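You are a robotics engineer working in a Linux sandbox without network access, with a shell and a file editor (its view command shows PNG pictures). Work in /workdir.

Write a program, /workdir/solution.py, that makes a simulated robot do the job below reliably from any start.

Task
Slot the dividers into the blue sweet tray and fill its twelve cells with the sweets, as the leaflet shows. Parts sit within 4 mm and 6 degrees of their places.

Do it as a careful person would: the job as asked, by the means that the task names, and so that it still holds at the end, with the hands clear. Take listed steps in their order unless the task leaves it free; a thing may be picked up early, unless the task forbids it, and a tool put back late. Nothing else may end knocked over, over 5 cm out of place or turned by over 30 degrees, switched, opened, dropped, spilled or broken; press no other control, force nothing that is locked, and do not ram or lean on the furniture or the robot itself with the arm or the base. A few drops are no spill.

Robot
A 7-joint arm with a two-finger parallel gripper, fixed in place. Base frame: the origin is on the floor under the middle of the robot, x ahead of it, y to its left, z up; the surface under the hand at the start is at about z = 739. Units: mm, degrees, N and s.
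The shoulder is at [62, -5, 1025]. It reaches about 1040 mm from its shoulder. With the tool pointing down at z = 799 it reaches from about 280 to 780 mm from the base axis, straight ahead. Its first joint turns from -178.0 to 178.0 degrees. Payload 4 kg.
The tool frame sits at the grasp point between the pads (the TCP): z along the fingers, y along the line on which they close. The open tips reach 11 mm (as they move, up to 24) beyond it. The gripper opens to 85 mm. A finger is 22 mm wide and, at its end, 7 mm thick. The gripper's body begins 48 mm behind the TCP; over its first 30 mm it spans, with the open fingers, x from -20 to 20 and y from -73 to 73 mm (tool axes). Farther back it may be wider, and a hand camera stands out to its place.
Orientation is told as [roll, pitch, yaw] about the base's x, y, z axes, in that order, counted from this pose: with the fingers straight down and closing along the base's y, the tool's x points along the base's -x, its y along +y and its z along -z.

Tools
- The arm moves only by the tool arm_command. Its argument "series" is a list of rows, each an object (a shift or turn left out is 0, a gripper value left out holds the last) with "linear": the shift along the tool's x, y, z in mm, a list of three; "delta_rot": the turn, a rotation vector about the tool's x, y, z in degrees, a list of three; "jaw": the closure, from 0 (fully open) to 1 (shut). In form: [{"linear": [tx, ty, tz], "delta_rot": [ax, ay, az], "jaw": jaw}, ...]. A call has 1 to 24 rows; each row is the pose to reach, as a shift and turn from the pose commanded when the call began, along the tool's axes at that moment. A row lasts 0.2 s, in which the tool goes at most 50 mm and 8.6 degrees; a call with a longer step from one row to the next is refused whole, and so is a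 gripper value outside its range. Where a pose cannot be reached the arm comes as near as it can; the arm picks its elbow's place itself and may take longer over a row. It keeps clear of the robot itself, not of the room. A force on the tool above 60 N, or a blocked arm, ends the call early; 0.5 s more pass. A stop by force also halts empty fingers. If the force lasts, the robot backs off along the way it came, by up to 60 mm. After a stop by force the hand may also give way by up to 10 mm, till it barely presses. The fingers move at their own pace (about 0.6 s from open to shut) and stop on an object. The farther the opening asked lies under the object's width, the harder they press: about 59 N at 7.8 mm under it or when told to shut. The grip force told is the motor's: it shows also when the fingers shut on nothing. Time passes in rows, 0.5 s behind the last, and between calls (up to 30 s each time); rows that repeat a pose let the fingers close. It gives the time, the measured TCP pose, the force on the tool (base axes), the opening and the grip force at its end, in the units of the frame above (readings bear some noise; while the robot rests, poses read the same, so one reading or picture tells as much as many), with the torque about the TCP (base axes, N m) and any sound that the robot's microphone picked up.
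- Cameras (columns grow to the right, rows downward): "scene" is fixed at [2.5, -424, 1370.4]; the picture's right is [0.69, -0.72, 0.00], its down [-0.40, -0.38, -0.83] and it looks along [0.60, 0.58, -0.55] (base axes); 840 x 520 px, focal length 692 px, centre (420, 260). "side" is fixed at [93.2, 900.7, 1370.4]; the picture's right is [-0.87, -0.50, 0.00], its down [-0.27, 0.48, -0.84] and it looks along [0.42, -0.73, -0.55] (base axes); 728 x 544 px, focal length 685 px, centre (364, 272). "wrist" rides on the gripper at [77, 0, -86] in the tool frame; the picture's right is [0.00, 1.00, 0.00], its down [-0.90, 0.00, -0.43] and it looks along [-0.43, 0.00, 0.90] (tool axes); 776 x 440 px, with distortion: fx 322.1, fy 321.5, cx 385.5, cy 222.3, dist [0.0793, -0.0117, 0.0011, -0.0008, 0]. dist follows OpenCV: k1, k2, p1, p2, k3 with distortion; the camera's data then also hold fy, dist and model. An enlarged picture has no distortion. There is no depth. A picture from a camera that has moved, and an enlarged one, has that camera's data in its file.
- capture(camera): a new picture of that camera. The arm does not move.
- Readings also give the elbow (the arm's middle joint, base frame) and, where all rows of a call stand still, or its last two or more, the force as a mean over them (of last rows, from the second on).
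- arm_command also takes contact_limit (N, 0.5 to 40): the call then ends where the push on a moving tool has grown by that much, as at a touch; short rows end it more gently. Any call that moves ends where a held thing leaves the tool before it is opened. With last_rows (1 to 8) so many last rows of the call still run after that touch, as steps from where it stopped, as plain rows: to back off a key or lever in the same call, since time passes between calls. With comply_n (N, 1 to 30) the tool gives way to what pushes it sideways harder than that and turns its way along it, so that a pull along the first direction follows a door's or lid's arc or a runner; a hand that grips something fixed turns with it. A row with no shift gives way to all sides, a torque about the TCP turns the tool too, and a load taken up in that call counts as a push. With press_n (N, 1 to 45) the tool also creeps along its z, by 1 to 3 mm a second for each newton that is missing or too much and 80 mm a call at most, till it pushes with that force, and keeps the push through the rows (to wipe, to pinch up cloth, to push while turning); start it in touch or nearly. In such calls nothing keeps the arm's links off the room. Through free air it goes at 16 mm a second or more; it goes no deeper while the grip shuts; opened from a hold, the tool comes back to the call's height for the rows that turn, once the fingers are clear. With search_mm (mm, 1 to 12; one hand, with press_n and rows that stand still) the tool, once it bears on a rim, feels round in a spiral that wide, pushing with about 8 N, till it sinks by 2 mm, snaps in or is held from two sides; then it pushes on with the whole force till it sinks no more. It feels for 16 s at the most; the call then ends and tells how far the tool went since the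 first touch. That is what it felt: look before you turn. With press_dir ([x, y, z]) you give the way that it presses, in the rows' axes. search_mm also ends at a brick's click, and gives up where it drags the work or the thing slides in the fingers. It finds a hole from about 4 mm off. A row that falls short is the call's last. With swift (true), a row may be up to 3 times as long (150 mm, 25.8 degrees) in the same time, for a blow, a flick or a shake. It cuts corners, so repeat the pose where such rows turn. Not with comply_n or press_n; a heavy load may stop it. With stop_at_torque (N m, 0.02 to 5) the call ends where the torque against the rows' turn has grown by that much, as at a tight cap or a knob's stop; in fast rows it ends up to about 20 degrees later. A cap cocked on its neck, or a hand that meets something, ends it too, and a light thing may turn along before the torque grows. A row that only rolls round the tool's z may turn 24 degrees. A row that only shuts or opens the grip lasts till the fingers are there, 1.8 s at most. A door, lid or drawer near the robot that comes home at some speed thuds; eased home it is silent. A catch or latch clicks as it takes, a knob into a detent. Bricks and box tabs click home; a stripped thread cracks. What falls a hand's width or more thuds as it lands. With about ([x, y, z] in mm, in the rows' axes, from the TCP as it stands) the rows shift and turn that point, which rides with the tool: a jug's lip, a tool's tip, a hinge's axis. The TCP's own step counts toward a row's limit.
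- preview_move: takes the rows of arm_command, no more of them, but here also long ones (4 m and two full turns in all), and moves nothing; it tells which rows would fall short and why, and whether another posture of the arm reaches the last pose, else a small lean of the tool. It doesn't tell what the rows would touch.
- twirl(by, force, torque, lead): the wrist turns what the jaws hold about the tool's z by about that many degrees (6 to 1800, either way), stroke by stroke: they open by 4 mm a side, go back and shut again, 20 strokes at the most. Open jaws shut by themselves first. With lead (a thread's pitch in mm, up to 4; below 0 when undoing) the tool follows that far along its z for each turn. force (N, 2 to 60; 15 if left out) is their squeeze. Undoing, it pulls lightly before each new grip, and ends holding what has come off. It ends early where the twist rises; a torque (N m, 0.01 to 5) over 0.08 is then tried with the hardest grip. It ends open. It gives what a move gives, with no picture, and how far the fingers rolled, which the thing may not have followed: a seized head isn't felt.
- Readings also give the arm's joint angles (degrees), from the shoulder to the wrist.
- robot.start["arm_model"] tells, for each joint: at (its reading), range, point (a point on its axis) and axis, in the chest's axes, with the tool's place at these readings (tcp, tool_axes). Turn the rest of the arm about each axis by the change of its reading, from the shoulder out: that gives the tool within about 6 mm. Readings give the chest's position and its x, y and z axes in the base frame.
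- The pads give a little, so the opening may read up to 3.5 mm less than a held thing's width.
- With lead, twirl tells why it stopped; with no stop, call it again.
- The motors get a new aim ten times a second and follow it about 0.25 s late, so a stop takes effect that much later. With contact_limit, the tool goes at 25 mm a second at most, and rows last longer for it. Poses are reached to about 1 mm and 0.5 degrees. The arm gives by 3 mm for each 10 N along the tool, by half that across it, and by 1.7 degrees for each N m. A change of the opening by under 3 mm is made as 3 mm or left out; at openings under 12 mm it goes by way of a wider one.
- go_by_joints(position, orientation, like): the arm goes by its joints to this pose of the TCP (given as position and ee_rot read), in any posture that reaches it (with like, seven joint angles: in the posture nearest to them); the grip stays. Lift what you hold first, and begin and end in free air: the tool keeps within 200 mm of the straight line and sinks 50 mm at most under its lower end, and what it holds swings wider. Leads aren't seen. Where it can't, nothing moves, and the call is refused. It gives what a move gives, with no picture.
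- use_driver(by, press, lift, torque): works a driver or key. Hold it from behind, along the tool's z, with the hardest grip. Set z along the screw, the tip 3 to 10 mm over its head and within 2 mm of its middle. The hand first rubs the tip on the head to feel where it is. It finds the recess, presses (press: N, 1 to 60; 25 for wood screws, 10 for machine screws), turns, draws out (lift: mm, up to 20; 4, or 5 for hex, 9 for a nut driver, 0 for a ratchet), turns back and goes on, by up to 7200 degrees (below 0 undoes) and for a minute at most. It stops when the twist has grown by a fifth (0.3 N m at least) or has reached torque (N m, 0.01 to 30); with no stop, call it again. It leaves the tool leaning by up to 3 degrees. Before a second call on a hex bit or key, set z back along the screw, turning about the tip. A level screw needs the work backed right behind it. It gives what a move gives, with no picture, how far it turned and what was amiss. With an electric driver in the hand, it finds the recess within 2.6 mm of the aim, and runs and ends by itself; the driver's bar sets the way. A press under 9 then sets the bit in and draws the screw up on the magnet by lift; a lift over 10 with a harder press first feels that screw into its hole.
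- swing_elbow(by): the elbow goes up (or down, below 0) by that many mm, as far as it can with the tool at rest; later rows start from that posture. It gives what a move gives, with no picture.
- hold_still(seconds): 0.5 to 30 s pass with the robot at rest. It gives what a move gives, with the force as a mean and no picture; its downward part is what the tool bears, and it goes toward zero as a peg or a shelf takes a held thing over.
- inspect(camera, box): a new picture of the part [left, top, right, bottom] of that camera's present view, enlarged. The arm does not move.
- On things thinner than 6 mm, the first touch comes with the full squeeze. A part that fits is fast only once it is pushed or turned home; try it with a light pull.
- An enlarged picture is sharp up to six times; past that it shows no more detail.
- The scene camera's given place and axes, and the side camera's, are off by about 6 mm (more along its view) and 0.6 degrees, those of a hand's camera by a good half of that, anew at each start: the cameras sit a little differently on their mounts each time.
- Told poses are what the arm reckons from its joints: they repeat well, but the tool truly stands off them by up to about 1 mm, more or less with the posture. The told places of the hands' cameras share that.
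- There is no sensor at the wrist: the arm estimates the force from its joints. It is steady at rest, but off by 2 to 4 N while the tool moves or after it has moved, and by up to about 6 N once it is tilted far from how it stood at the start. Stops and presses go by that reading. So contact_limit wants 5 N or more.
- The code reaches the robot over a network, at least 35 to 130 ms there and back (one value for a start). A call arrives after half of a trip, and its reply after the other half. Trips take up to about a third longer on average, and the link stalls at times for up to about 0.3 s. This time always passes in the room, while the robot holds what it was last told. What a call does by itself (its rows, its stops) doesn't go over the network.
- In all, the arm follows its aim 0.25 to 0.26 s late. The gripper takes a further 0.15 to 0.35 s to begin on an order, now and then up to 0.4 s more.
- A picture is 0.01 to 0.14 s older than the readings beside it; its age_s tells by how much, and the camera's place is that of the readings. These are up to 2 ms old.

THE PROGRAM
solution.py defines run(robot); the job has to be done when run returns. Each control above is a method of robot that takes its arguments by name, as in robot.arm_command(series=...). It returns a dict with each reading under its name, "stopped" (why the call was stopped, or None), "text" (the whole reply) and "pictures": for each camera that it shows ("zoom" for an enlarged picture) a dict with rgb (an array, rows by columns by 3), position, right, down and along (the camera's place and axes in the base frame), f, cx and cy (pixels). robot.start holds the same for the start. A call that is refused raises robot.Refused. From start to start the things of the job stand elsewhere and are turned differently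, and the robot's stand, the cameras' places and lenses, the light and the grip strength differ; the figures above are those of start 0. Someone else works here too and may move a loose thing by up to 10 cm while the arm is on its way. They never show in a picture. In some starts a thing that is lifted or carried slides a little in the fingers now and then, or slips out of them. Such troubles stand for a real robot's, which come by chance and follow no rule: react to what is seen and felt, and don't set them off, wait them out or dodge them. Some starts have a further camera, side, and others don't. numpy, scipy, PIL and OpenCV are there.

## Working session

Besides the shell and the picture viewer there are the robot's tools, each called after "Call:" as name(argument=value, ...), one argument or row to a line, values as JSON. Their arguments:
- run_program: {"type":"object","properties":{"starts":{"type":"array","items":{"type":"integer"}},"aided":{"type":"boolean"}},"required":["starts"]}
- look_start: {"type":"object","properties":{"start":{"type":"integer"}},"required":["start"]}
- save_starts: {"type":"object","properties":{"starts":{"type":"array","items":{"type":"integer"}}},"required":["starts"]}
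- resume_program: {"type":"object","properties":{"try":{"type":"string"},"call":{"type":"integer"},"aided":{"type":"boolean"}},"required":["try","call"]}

Start 0 reads:
time_s: 0.0
position: [462.0, 287.0, 1021.0]
ee_rot: [0.0, -0.1, 0.1]
ft_force: [0.0, 0.0, 0.0]
ft_torque: [0.0, 0.0, 0.0]
opening: 85.2
grasp_force: 0.0
joint angles: [27.0, 27.2, -13.6, 76.3, 6.4, 77.0, 139.5]
elbow: [233.0, 82.0, 1400.0]
chest position: [0.1, -0.1, 1024.8]
chest axes: [[1.0, 0.0003, 0.0], [-0.0003, 1.0, 0.0], [0.0, 0.0, 1.0]]
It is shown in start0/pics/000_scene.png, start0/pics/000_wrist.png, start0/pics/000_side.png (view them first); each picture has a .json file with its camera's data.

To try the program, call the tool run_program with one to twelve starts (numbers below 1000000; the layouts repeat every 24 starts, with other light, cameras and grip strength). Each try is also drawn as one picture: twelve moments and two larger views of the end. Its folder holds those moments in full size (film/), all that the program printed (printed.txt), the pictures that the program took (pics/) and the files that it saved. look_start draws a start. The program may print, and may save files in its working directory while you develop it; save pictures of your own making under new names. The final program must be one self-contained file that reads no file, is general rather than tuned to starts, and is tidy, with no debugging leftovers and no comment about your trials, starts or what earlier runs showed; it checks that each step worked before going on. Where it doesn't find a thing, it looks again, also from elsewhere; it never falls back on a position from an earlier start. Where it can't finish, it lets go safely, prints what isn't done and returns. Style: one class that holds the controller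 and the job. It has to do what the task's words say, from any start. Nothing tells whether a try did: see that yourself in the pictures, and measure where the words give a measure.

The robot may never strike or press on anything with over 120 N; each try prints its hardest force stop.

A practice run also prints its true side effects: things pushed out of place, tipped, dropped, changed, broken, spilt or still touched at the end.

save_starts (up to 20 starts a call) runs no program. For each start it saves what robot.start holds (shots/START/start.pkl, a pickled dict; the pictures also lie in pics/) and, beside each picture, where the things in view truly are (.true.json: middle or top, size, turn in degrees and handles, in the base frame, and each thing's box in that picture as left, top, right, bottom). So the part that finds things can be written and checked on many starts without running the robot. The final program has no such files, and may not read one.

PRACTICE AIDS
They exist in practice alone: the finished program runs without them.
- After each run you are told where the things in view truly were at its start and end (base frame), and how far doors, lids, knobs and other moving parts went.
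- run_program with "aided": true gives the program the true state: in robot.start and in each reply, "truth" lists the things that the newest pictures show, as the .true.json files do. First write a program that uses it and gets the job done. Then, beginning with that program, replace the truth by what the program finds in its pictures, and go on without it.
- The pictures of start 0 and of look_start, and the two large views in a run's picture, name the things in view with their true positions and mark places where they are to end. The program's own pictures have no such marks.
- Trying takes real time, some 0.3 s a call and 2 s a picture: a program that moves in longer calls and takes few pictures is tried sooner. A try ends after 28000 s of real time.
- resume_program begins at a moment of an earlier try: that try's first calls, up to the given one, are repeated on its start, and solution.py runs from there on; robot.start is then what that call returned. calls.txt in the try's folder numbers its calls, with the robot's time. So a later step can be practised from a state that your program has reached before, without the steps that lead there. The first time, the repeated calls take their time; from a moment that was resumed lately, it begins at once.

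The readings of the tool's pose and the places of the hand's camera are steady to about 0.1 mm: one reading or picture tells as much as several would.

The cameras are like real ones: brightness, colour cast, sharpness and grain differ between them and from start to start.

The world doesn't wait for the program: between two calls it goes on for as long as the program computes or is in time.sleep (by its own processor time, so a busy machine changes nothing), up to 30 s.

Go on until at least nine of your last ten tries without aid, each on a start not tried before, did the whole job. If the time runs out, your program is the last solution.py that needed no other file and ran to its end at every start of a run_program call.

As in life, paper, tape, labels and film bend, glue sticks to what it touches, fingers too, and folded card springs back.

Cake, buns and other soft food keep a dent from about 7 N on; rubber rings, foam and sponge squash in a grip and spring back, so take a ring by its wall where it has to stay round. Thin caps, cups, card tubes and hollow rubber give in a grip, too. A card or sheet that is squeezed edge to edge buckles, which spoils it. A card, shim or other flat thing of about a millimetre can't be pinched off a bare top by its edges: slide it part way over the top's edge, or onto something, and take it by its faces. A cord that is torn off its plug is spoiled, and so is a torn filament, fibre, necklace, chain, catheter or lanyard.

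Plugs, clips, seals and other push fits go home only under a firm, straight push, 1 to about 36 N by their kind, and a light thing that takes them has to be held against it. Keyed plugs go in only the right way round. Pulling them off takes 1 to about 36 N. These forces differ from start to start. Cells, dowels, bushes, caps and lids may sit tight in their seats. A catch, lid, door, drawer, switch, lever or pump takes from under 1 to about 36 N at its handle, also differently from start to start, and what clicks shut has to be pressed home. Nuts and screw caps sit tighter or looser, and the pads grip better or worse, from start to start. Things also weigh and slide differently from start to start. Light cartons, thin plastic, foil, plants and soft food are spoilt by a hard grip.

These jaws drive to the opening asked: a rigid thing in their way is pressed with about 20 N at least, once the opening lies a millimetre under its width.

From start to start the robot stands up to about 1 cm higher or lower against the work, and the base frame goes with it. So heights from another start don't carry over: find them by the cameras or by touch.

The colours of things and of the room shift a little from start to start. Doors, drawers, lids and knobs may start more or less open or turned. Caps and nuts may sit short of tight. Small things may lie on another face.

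```bash
cd /workdir; ls -laR . | head -50; for f in start0/pics/*.json; do echo $f; cat $f; echo; done; nproc; free -g; python3 -c "import cv2, scipy, numpy; print(cv2.__version__, scipy.__version__, numpy.__version__)"
```

```text
.:
total 16
drwxr-xr-x  4 agent agent 4096 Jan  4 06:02 .
drwxr-xr-x 22 root  root  4096 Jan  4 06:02 ..
drwxr-xr-x  2 agent agent 4096 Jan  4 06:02 pics
drwxr-xr-x  3 agent agent 4096 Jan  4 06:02 start0

./pics:
total 8
drwxr-xr-x 2 agent agent 4096 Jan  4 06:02 .
drwxr-xr-x 4 agent agent 4096 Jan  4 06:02 ..

./start0:
total 12
drwxr-xr-x 3 agent agent 4096 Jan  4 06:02 .
drwxr-xr-x 4 agent agent 4096 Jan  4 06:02 ..
drwxr-xr-x 2 agent agent 4096 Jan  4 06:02 pics

./start0/pics:
total 1816
drwxr-xr-x 2 agent agent   4096 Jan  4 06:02 .
drwxr-xr-x 3 agent agent   4096 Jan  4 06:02 ..
-rw-r--r-- 1 agent agent    195 Jan  1  1970 000_scene.json
-rw-r--r-- 1 agent agent 690075 Jan  1  1970 000_scene.png
-rw-r--r-- 1 agent agent    196 Jan  1  1970 000_side.json
-rw-r--r-- 1 agent agent 692494 Jan  1  1970 000_side.png
-rw-r--r-- 1 agent agent    269 Jan  1  1970 000_wrist.json
-rw-r--r-- 1 agent agent 446526 Jan  1  1970 000_wrist.png
start0/pics/000_scene.json
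{"position": [2.5, -424.0, 1370.4], "right": [0.6947, -0.7193, 0.0], "down": [-0.3984, -0.3848, -0.8326], "along": [0.5989, 0.5784, -0.5539], "f": 692.4, "cx": 420.0, "cy": 260.0, "age_s": 0.036}
start0/pics/000_side.json
{"position": [93.2, 900.7, 1370.4], "right": [-0.8675, -0.4974, 0.0], "down": [-0.2729, 0.4759, -0.8361], "along": [0.4158, -0.7253, -0.5486], "f": 685.4, "cx": 364.0, "cy": 272.0, "age_s": 0.032}
start0/pics/000_wrist.json
{"position": [384.8, 286.5, 1105.6], "right": [-0.0015, 1.0, 0.0005], "down": [0.902, 0.0011, 0.4316], "along": [0.4316, 0.001, -0.902], "f": 322.1, "cx": 385.5, "cy": 222.3, "fy": 321.5, "dist": [0.0793, -0.0117, 0.0011, -0.0008, 0], "model": "radial", "age_s": 0.028}
2
               total        used        free      shared  buff/cache   available
Mem:               3           0           3           0           0           3
Swap:              0           0           0
4.12.0 1.16.1 2.3.5
```

View /workdir/start0/pics/000_scene.png

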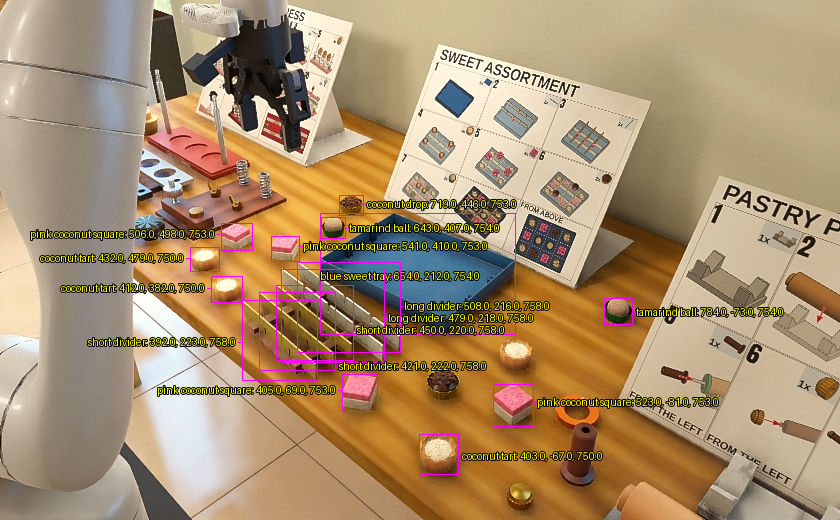

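View /workdir/start0/pics/000_wrist.png

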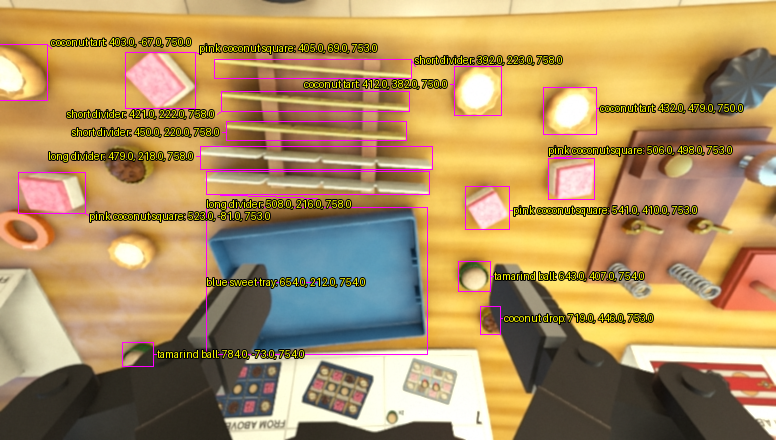

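View /workdir/start0/pics/000_side.png

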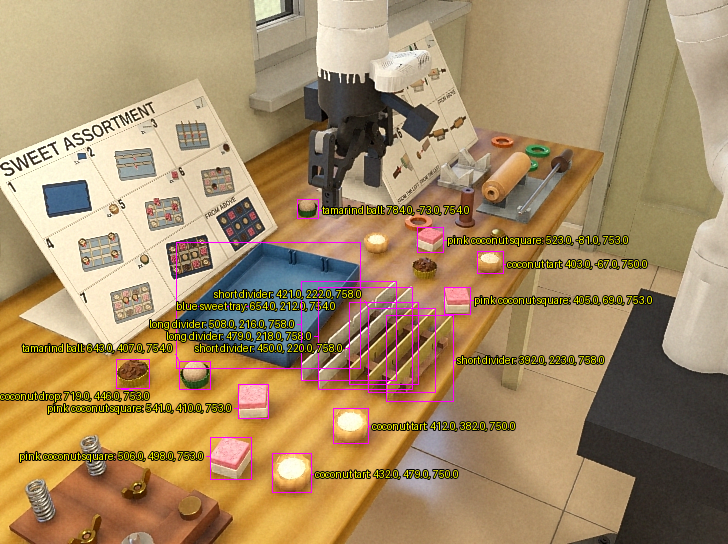

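Call:
save_starts(
  starts=[0,1,2,3,4,5,6,7,8,9,10,11],
)

```text
shots/0: start.pkl, pics/000_scene.true.json, pics/000_wrist.true.json, pics/000_side.true.json
shots/1: start.pkl, pics/000_scene.true.json, pics/000_wrist.true.json, pics/000_side.true.json
shots/2: start.pkl, pics/000_scene.true.json, pics/000_wrist.true.json, pics/000_side.true.json
shots/3: start.pkl, pics/000_scene.true.json, pics/000_wrist.true.json, pics/000_side.true.json
shots/4: start.pkl, pics/000_scene.true.json, pics/000_wrist.true.json, pics/000_side.true.json
shots/5: start.pkl, pics/000_scene.true.json, pics/000_wrist.true.json, pics/000_side.true.json
shots/6: start.pkl, pics/000_scene.true.json, pics/000_wrist.true.json, pics/000_side.true.json
shots/7: start.pkl, pics/000_scene.true.json, pics/000_wrist.true.json, pics/000_side.true.json
shots/8: start.pkl, pics/000_scene.true.json, pics/000_wrist.true.json, pics/000_side.true.json
shots/9: start.pkl, pics/000_scene.true.json, pics/000_wrist.true.json, pics/000_side.true.json
shots/10: start.pkl, pics/000_scene.true.json, pics/000_wrist.true.json, pics/000_side.true.json
shots/11: start.pkl, pics/000_scene.true.json, pics/000_wrist.true.json, pics/000_side.true.json
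```

Call:
look_start(
  start=1,
)

```text
time_s: 0.0
position: [521.8, -150.3, 982.5]
ee_rot: [0.1, 0.0, 0.0]
ft_force: [0.0, 0.0, 0.0]
ft_torque: [0.0, 0.0, 0.0]
opening: 85.3
grasp_force: 0.0
joint angles: [8.6, 30.8, 43.6, 84.3, -21.7, 73.5, -142.9]
elbow: [278.0, 26.0, 1383.9]
chest position: [0.2, 0.1, 1024.6]
chest axes: [[1.0, 0.0, 0.0], [0.0, 1.0, 0.0], [0.0, 0.0, 1.0]]
pictures: runs/002_start1/pics/000_scene.png, runs/002_start1/pics/000_wrist.png, runs/002_start1/pics/000_side.png
```

```bash
cd /workdir; cat shots/0/pics/000_scene.true.json; echo; python3 -c "
import pickle
d=pickle.load(open('shots/0/start.pkl','rb'))
def show(d,i=0):
    for k,v in d.items():
        if isinstance(v,dict):
            print(' '*i,k); show(v,i+2)
        else:
            print(' '*i,k, getattr(v,'shape',None) if hasattr(v,'shape') and v.size>20 else v)
show(d)
"
```

```text
{"time_s": 0.0, "things": [{"name": "blue sweet tray", "centre": [654.0, 212.0, 754.0], "size": [250.0, 189.0, 30.0], "yaw": -83.0, "tilt": 0, "foot_top_z": [739.0, 769.0], "box": [320, 213, 515, 334]}, {"name": "long divider", "centre": [479.0, 218.0, 758.0], "size": [242.0, 2.0, 28.0], "yaw": -93.0, "tilt": 0, "foot_top_z": [744.0, 772.0], "box": [281, 269, 384, 362]}, {"name": "long divider", "centre": [508.0, 216.0, 758.0], "size": [242.0, 2.0, 28.0], "yaw": -93.0, "tilt": 0, "foot_top_z": [744.0, 772.0], "box": [297, 262, 400, 352]}, {"name": "short divider", "centre": [392.0, 223.0, 758.0], "size": [181.0, 2.0, 28.0], "yaw": -93.0, "tilt": 0, "foot_top_z": [744.0, 772.0], "box": [242, 300, 317, 380]}, {"name": "short divider", "centre": [421.0, 222.0, 758.0], "size": [181.0, 2.0, 28.0], "yaw": -93.0, "tilt": 0, "foot_top_z": [744.0, 772.0], "box": [259, 292, 335, 370]}, {"name": "short divider",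 "centre": [450.0, 220.0, 758.0], "size": [181.0, 2.0, 28.0], "yaw": -93.0, "tilt": 0, "foot_top_z": [744.0, 772.0], "box": [276, 285, 353, 360]}, {"name": "coconut tart", "centre": [432.0, 479.0, 750.0], "size": [44.0, 44.0, 22.0], "yaw": -123.0, "tilt": 0, "foot_top_z": [739.0, 761.0], "box": [190, 247, 219, 271]}, {"name": "coconut drop", "centre": [719.0, 446.0, 753.0], "size": [42.0, 41.0, 28.0], "yaw": -111.0, "tilt": 0, "foot_top_z": [739.0, 767.0], "box": [339, 195, 363, 215]}, {"name": "pink coconut square", "centre": [506.0, 498.0, 753.0], "size": [35.0, 35.0, 28.0], "yaw": 100.0, "tilt": 0, "foot_top_z": [739.0, 767.0], "box": [221, 223, 252, 250]}, {"name": "coconut tart", "centre": [412.0, 382.0, 750.0], "size": [44.0, 44.0, 22.0], "yaw": 124.0, "tilt": 0, "foot_top_z": [739.0, 761.0], "box": [211, 276, 242, 302]}, {"name": "pink coconut square", "centre": [541.0, 410.0, 753.0], "size": [35.0, 35.0, 28.0], "yaw": 34.0, "tilt": 0, "foot_top_z": [739.0, 767.0], "box": [271, 236, 299, 261]}, {"name": "tamarind ball", "centre": [643.0, 407.0, 754.0], "size": [40.0, 39.0, 30.0], "yaw": -31.0, "tilt": 0, "foot_top_z": [739.0, 769.0], "box": [321, 217, 345, 238]}, {"name": "tamarind ball", "centre": [784.0, -73.0, 754.0], "size": [40.0, 39.0, 30.0], "yaw": 123.0, "tilt": 0, "foot_top_z": [739.0, 769.0], "box": [604, 298, 632, 324]}, {"name": "pink coconut square", "centre": [405.0, 69.0, 753.0], "size": [35.0, 35.0, 28.0], "yaw": 32.0, "tilt": 0, "foot_top_z": [739.0, 767.0], "box": [342, 374, 377, 411]}, {"name": "coconut tart", "centre": [403.0, -67.0, 750.0], "size": [44.0, 44.0, 22.0], "yaw": 72.0, "tilt": 0, "foot_top_z": [739.0, 761.0], "box": [419, 434, 458, 474]}, {"name": "pink coconut square", "centre": [523.0, -81.0, 753.0], "size": [35.0, 35.0, 28.0], "yaw":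 -7.0, "tilt": 0, "foot_top_z": [739.0, 767.0], "box": [493, 384, 533, 426]}]}
 stopped None
 text time_s: 0.0
position: [462.0, 287.0, 1021.0]
ee_rot: [0.0, -0.1, 0.1]
ft_force: [0.0, 0.0, 0.0]
ft_torque: [0.0, 0.0, 0.0]
opening: 85.2
grasp_force: 0.0
joint angles: [27.0, 27.2, -13.6, 76.3, 6.4, 77.0, 139.5]
elbow: [233.0, 82.0, 1400.0]
chest position: [0.1, -0.1, 1024.8]
chest axes: [[1.0, 0.0003, 0.0], [-0.0003, 1.0, 0.0], [0.0, 0.0, 1.0]]
 time_s 0.0
 position [462.0, 287.0, 1021.0]
 ee_rot [0.0, -0.1, 0.1]
 ft_force [0.0, 0.0, 0.0]
 ft_torque [0.0, 0.0, 0.0]
 opening 85.2
 grasp_force 0.0
 joint angles [27.0, 27.2, -13.6, 76.3, 6.4, 77.0, 139.5]
 elbow [233.0, 82.0, 1400.0]
 chest position [0.1, -0.1, 1024.8]
 chest axes [[1.0, 0.0003, 0.0], [-0.0003, 1.0, 0.0], [0.0, 0.0, 1.0]]
 pictures
   scene
     position [   2.5 -424.  1370.4]
     right [ 0.6947 -0.7193  0.    ]
     down [-0.3984 -0.3848 -0.8326]
     along [ 0.5989  0.5784 -0.5539]
     f 692.4
     cx 420.0
     cy 260.0
     age_s 0.036
     rgb (520, 840, 3)
   wrist
     position [ 384.8  286.5 1105.6]
     right [-1.5e-03  1.0e+00  5.0e-04]
     down [0.902  0.0011 0.4316]
     along [ 0.4316  0.001  -0.902 ]
     f 322.1
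     cx 385.5
     cy 222.3
     fy 321.5
     dist [ 0.0793 -0.0117  0.0011 -0.0008  0.    ]
     model radial
     age_s 0.028
     rgb (440, 776, 3)
   side
     position [  93.2  900.7 1370.4]
     right [-0.8675 -0.4974  0.    ]
     down [-0.2729  0.4759 -0.8361]
     along [ 0.4158 -0.7253 -0.5486]
     f 685.4
     cx 364.0
     cy 272.0
     age_s 0.032
     rgb (544, 728, 3)
 arm_model
   at [27.04, 27.24, -13.62, 76.34, 6.42, 77.03, 139.48]
   range [[-175.0, 175.0], [-126.0, 126.0], [-175.0, 175.0], [2.0, 145.0], [-175.0, 175.0], [-117.0, 117.0], [-175.0, 175.0]]
   point [[60.0, 0.0, -128.4], [62.4, -4.8, 0.0], [151.1, 33.3, 187.0], [232.9, 82.0, 374.8], [383.1, 219.2, 329.1], [461.4, 286.6, 305.6], [461.7, 286.8, 138.1]]
   axis [[0.0, 0.0, 1.0], [-0.4547, 0.8907, 0.0], [-0.4077, -0.2081, -0.8891], [-0.6284, 0.7704, 0.1078], [-0.74, -0.6348, 0.2223], [-0.6513, 0.7588, -0.0012], [-0.0025, -0.0005, 1.0]]
   slides [False, False, False, False, False, False, False]
   tcp [462.0, 286.9, -3.9]
   tool_axes [[-1.0, -0.0021, -0.0025], [-0.0021, 1.0, 0.0005], [0.0025, 0.0005, -1.0]]
```

Call:
save_starts(
  starts=[12,13,14,15,16,17,18,19,20,21,22,23],
)

```text
shots/12: start.pkl, pics/000_scene.true.json, pics/000_wrist.true.json, pics/000_side.true.json
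shots/13: start.pkl, pics/000_scene.true.json, pics/000_wrist.true.json, pics/000_side.true.json
shots/14: start.pkl, pics/000_scene.true.json, pics/000_wrist.true.json, pics/000_side.true.json
shots/15: start.pkl, pics/000_scene.true.json, pics/000_wrist.true.json, pics/000_side.true.json
shots/16: start.pkl, pics/000_scene.true.json, pics/000_wrist.true.json, pics/000_side.true.json
shots/17: start.pkl, pics/000_scene.true.json, pics/000_wrist.true.json, pics/000_side.true.json
shots/18: start.pkl, pics/000_scene.true.json, pics/000_wrist.true.json, pics/000_side.true.json
shots/19: start.pkl, pics/000_scene.true.json, pics/000_wrist.true.json, pics/000_side.true.json
shots/20: start.pkl, pics/000_scene.true.json, pics/000_wrist.true.json, pics/000_side.true.json
shots/21: start.pkl, pics/000_scene.true.json, pics/000_wrist.true.json, pics/000_side.true.json
shots/22: start.pkl, pics/000_scene.true.json, pics/000_wrist.true.json, pics/000_side.true.json
shots/23: start.pkl, pics/000_scene.true.json, pics/000_wrist.true.json, pics/000_side.true.json
```

View /workdir/runs/002_start1/pics/000_scene.png

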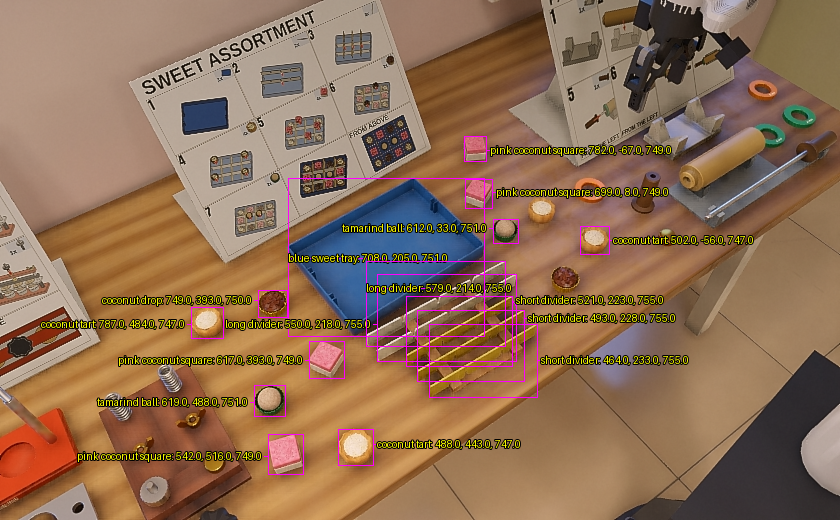

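```bash
cd /workdir; mkdir -p dev; cat > dev/mont.py <<'E'
import pickle, json, numpy as np, cv2, glob, os
for g in range(4):
    ims=[]
    for s in range(6*g,6*g+6):
        d=pickle.load(open(f'shots/{s}/start.pkl','rb'))
        im=d['pictures']['scene']['rgb'][:,:,::-1].copy()
        cv2.putText(im,str(s),(10,30),0,1,(0,0,255),2)
        ims.append(cv2.resize(im,(840,520)))
    cv2.imwrite(f'dev/scene{g}.png',np.vstack([np.hstack(ims[i:i+2]) for i in (0,2,4)]))
for s in range(24):
    d=pickle.load(open(f'shots/{s}/start.pkl','rb'))
    th={}
    for f in glob.glob(f'shots/{s}/pics/*.true.json'):
        for t in json.load(open(f))['things']:
            th[(t['name'],tuple(t['centre']))]=t
    tray=[t for t in th.values() if 'tray' in t['name']]
    dv=[t for t in th.values() if 'divider' in t['name']]
    sw=[t for t in th.values() if 'divider' not in t['name'] and 'tray' not in t['name']]
    c=np.array([t['centre'] for t in sw])
    print(s,d['position'],d['ee_rot'],list(d['pictures'].keys()),d['pictures']['scene']['position'],d['pictures']['scene']['rgb'].shape,d['pictures']['wrist']['rgb'].shape)
    print('    tray',[(t['centre'],t['yaw'],t['size']) for t in tray],'div',len(dv),np.mean([t['centre'] for t in dv],0).round(),dv[0]['yaw'],'sw',len(sw),c.min(0),c.max(0), np.hypot(c[:,0],c[:,1]).max().round())
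E
python3 dev/mont.py
```

```text
0 [462.0, 287.0, 1021.0] [0.0, -0.1, 0.1] ['scene', 'wrist', 'side'] [   2.5 -424.  1370.4] (520, 840, 3) (440, 776, 3)
    tray [([654.0, 212.0, 754.0], -83.0, [250.0, 189.0, 30.0])] div 5 [450. 220. 758.] -93.0 sw 10 [403. -81. 750.] [784. 498. 754.] 846.0
1 [521.8, -150.3, 982.5] [0.1, 0.0, 0.0] ['scene', 'wrist', 'side'] [ 166.1  604.4 1575.5] (520, 840, 3) (440, 776, 3)
    tray [([708.0, 205.0, 751.0], -95.0, [250.0, 189.0, 30.0])] div 5 [521. 223. 755.] -100.0 sw 10 [488. -67. 747.] [787. 516. 751.] 924.0
2 [454.0, -75.2, 1047.4] [0.0, 0.0, 0.2] ['scene', 'wrist', 'side'] [ 586.3  755.2 1431.7] (520, 840, 3) (440, 776, 3)
    tray [([730.0, 40.0, 757.0], -94.0, [250.0, 189.0, 30.0])] div 5 [527.  76. 761.] -93.0 sw 10 [ 456. -241.  753.] [861. 318. 757.] 906.0
3 [343.7, 334.8, 1066.4] [0.0, 0.0, 0.0] ['scene', 'wrist', 'side'] [ 323.6 1062.4 1632.4] (520, 840, 3) (440, 776, 3)
    tray [([720.0, 56.0, 764.0], -103.0, [250.0, 189.0, 30.0])] div 5 [532. 102. 768.] -98.0 sw 10 [ 511. -255.  760.] [893. 393. 764.] 948.0
4 [458.5, -42.6, 1078.4] [0.0, -0.1, -0.1] ['scene', 'wrist', 'side'] [-233.   745.7 1753.7] (520, 840, 3) (440, 776, 3)
    tray [([654.0, 291.0, 749.0], -62.0, [250.0, 189.0, 30.0])] div 5 [476. 206. 753.] -56.0 sw 10 [360.   7. 745.] [861. 559. 749.] 898.0
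5 [477.2, -259.7, 1072.2] [0.0, 0.0, 0.0] ['scene', 'wrist', 'side'] [  65.7  523.7 1585.8] (520, 840, 3) (440, 776, 3)
    tray [([668.0, 124.0, 753.0], -86.0, [250.0, 189.0, 30.0])] div 5 [464.  98. 757.] -84.0 sw 10 [ 395. -180.  749.] [753. 445. 753.] 836.0
6 [543.1, -5.9, 974.9] [0.0, 0.1, -0.1] ['scene', 'wrist', 'side'] [ 363.9  814.4 1424.6] (520, 840, 3) (440, 776, 3)
    tray [([690.0, 26.0, 748.0], -101.0, [250.0, 189.0, 30.0])] div 5 [512.  89. 752.] -100.0 sw 10 [ 414. -244.  744.] [830. 403. 748.] 847.0
7 [440.8, 129.6, 1062.4] [0.0, 0.1, 0.0] ['scene', 'wrist', 'side'] [ 168.5  781.9 1525.3] (520, 840, 3) (440, 776, 3)
    tray [([689.0, 327.0, 753.0], -80.0, [250.0, 189.0, 30.0])] div 5 [499. 286. 757.] -68.0 sw 10 [428.  54. 749.] [842. 589. 753.] 1002.0
8 [457.4, -49.9, 1032.7] [0.0, 0.0, 0.0] ['scene', 'wrist', 'side'] [ 286.4  743.8 1370.6] (520, 840, 3) (440, 776, 3)
    tray [([714.0, 24.0, 764.0], -102.0, [250.0, 189.0, 30.0])] div 5 [519.  41. 768.] -92.0 sw 10 [ 472. -200.  760.] [827. 296. 764.] 864.0
9 [352.8, 295.8, 995.5] [0.0, -0.1, 0.0] ['scene', 'wrist', 'side'] [ 385.3 -236.9 1633.3] (520, 840, 3) (440, 776, 3)
    tray [([655.0, 322.0, 759.0], -81.0, [250.0, 189.0, 30.0])] div 5 [449. 318. 763.] -78.0 sw 10 [372.  10. 755.] [785. 587. 759.] 890.0
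10 [143.2, 437.1, 1050.9] [0.0, 0.0, 0.0] ['scene', 'wrist', 'side'] [ 293.4 -655.4 1570.9] (520, 840, 3) (440, 776, 3)
    tray [([609.0, 359.0, 761.0], -86.0, [250.0, 189.0, 30.0])] div 5 [411. 372. 765.] -87.0 sw 10 [340.  46. 757.] [687. 633. 761.] 879.0
11 [404.5, 218.5, 1079.7] [0.0, 0.0, 0.0] ['scene', 'wrist', 'side'] [ 651.4 -381.  1427.8] (520, 840, 3) (440, 776, 3)
    tray [([495.0, 429.0, 761.0], -50.0, [250.0, 189.0, 30.0])] div 5 [351. 283. 765.] -49.0 sw 10 [172.  47. 757.] [648. 707. 761.] 789.0
12 [507.4, -11.6, 993.6] [0.1, -0.1, -0.3] ['scene', 'wrist', 'side'] [ 264.4  736.3 1527.4] (520, 840, 3) (440, 776, 3)
    tray [([655.0, 106.0, 763.0], -92.0, [250.0, 189.0, 30.0])] div 5 [472. 114. 767.] -93.0 sw 10 [ 409. -225.  759.] [822. 384. 763.] 907.0
13 [471.1, 271.6, 1043.2] [0.0, -0.1, -0.1] ['scene', 'wrist', 'side'] [ 201.9  758.1 1362.5] (520, 840, 3) (440, 776, 3)
    tray [([753.0, 132.0, 753.0], -101.0, [250.0, 189.0, 30.0])] div 5 [545. 164. 757.] -89.0 sw 10 [ 478. -172.  749.] [848. 460. 753.] 913.0
14 [457.3, -44.7, 1062.5] [0.2, 0.0, 0.0] ['scene', 'wrist', 'side'] [-366.5  916.5 1698.8] (520, 840, 3) (440, 776, 3)
    tray [([626.0, 393.0, 745.0], -74.0, [250.0, 189.0, 30.0])] div 5 [408. 378. 749.] -73.0 sw 10 [354.  44. 741.] [631. 761. 745.] 989.0
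15 [545.2, -16.9, 983.4] [0.0, 0.0, 0.0] ['scene', 'wrist', 'side'] [  44.2  792.2 1520.2] (520, 840, 3) (440, 776, 3)
    tray [([603.0, 377.0, 747.0], -79.0, [250.0, 189.0, 30.0])] div 5 [403. 276. 751.] -71.0 sw 10 [296.  -5. 743.] [662. 638. 747.] 854.0
16 [535.1, 94.8, 1005.1] [0.0, 0.0, -0.1] ['scene', 'wrist', 'side'] [ 129.9 -513.8 1510.4] (520, 840, 3) (440, 776, 3)
    tray [([670.0, -37.0, 755.0], -102.0, [250.0, 189.0, 30.0])] div 5 [492.  19. 759.] -106.0 sw 10 [ 385. -299.  751.] [892. 253. 755.] 915.0
17 [521.3, 153.4, 1086.9] [0.0, 0.0, -0.1] ['scene', 'wrist', 'side'] [  42.6  940.4 1492.7] (520, 840, 3) (440, 776, 3)
    tray [([608.0, 387.0, 764.0], -78.0, [250.0, 189.0, 30.0])] div 5 [419. 376. 768.] -78.0 sw 10 [318.  78. 760.] [761. 704. 764.] 868.0
18 [480.3, -102.9, 1024.9] [0.0, 0.0, -0.1] ['scene', 'wrist', 'side'] [ 346.5  648.8 1553.9] (520, 840, 3) (440, 776, 3)
    tray [([749.0, 83.0, 756.0], -94.0, [250.0, 189.0, 30.0])] div 5 [565.  97. 760.] -94.0 sw 10 [ 503. -216.  752.] [866. 371. 756.] 942.0
19 [324.4, 364.5, 1060.1] [0.1, 0.0, -0.1] ['scene', 'wrist', 'side'] [1620.2  -50.9 1866. ] (520, 840, 3) (440, 776, 3)
    tray [([430.0, 569.0, 749.0], 1.0, [250.0, 189.0, 30.0])] div 5 [416. 358. 753.] -5.0 sw 10 [132. 296. 745.] [653. 688. 749.] 894.0
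20 [425.8, 173.2, 1004.2] [0.0, 0.0, 0.0] ['scene', 'wrist', 'side'] [ 508.2  865.3 1901.7] (520, 840, 3) (440, 776, 3)
    tray [([738.0, 155.0, 754.0], -102.0, [250.0, 189.0, 30.0])] div 5 [535. 176. 758.] -104.0 sw 10 [ 502. -153.  750.] [939. 463. 754.] 984.0
21 [543.1, -29.7, 1011.8] [0.0, -0.1, 0.0] ['scene', 'wrist', 'side'] [ 115.4  543.2 1616.6] (520, 840, 3) (440, 776, 3)
    tray [([614.0, 164.0, 760.0], -90.0, [250.0, 189.0, 30.0])] div 5 [417. 129. 764.] -83.0 sw 10 [ 331. -130.  756.] [774. 429. 760.] 866.0
22 [457.3, 294.3, 979.9] [0.1, -0.1, 0.0] ['scene', 'wrist', 'side'] [ 863.8 -388.3 1412.7] (520, 840, 3) (440, 776, 3)
    tray [([602.0, 311.0, 758.0], -43.0, [250.0, 189.0, 30.0])] div 5 [435. 199. 762.] -34.0 sw 10 [261.  10. 754.] [822. 609. 758.] 849.0
23 [540.0, -45.7, 1000.7] [0.0, 0.0, 0.0] ['scene', 'wrist', 'side'] [ 273.4  758.8 1430.2] (520, 840, 3) (440, 776, 3)
    tray [([686.0, 30.0, 751.0], -103.0, [250.0, 189.0, 30.0])] div 5 [492.  66. 755.] -101.0 sw 10 [ 378. -278.  747.] [918. 339. 751.] 960.0
```

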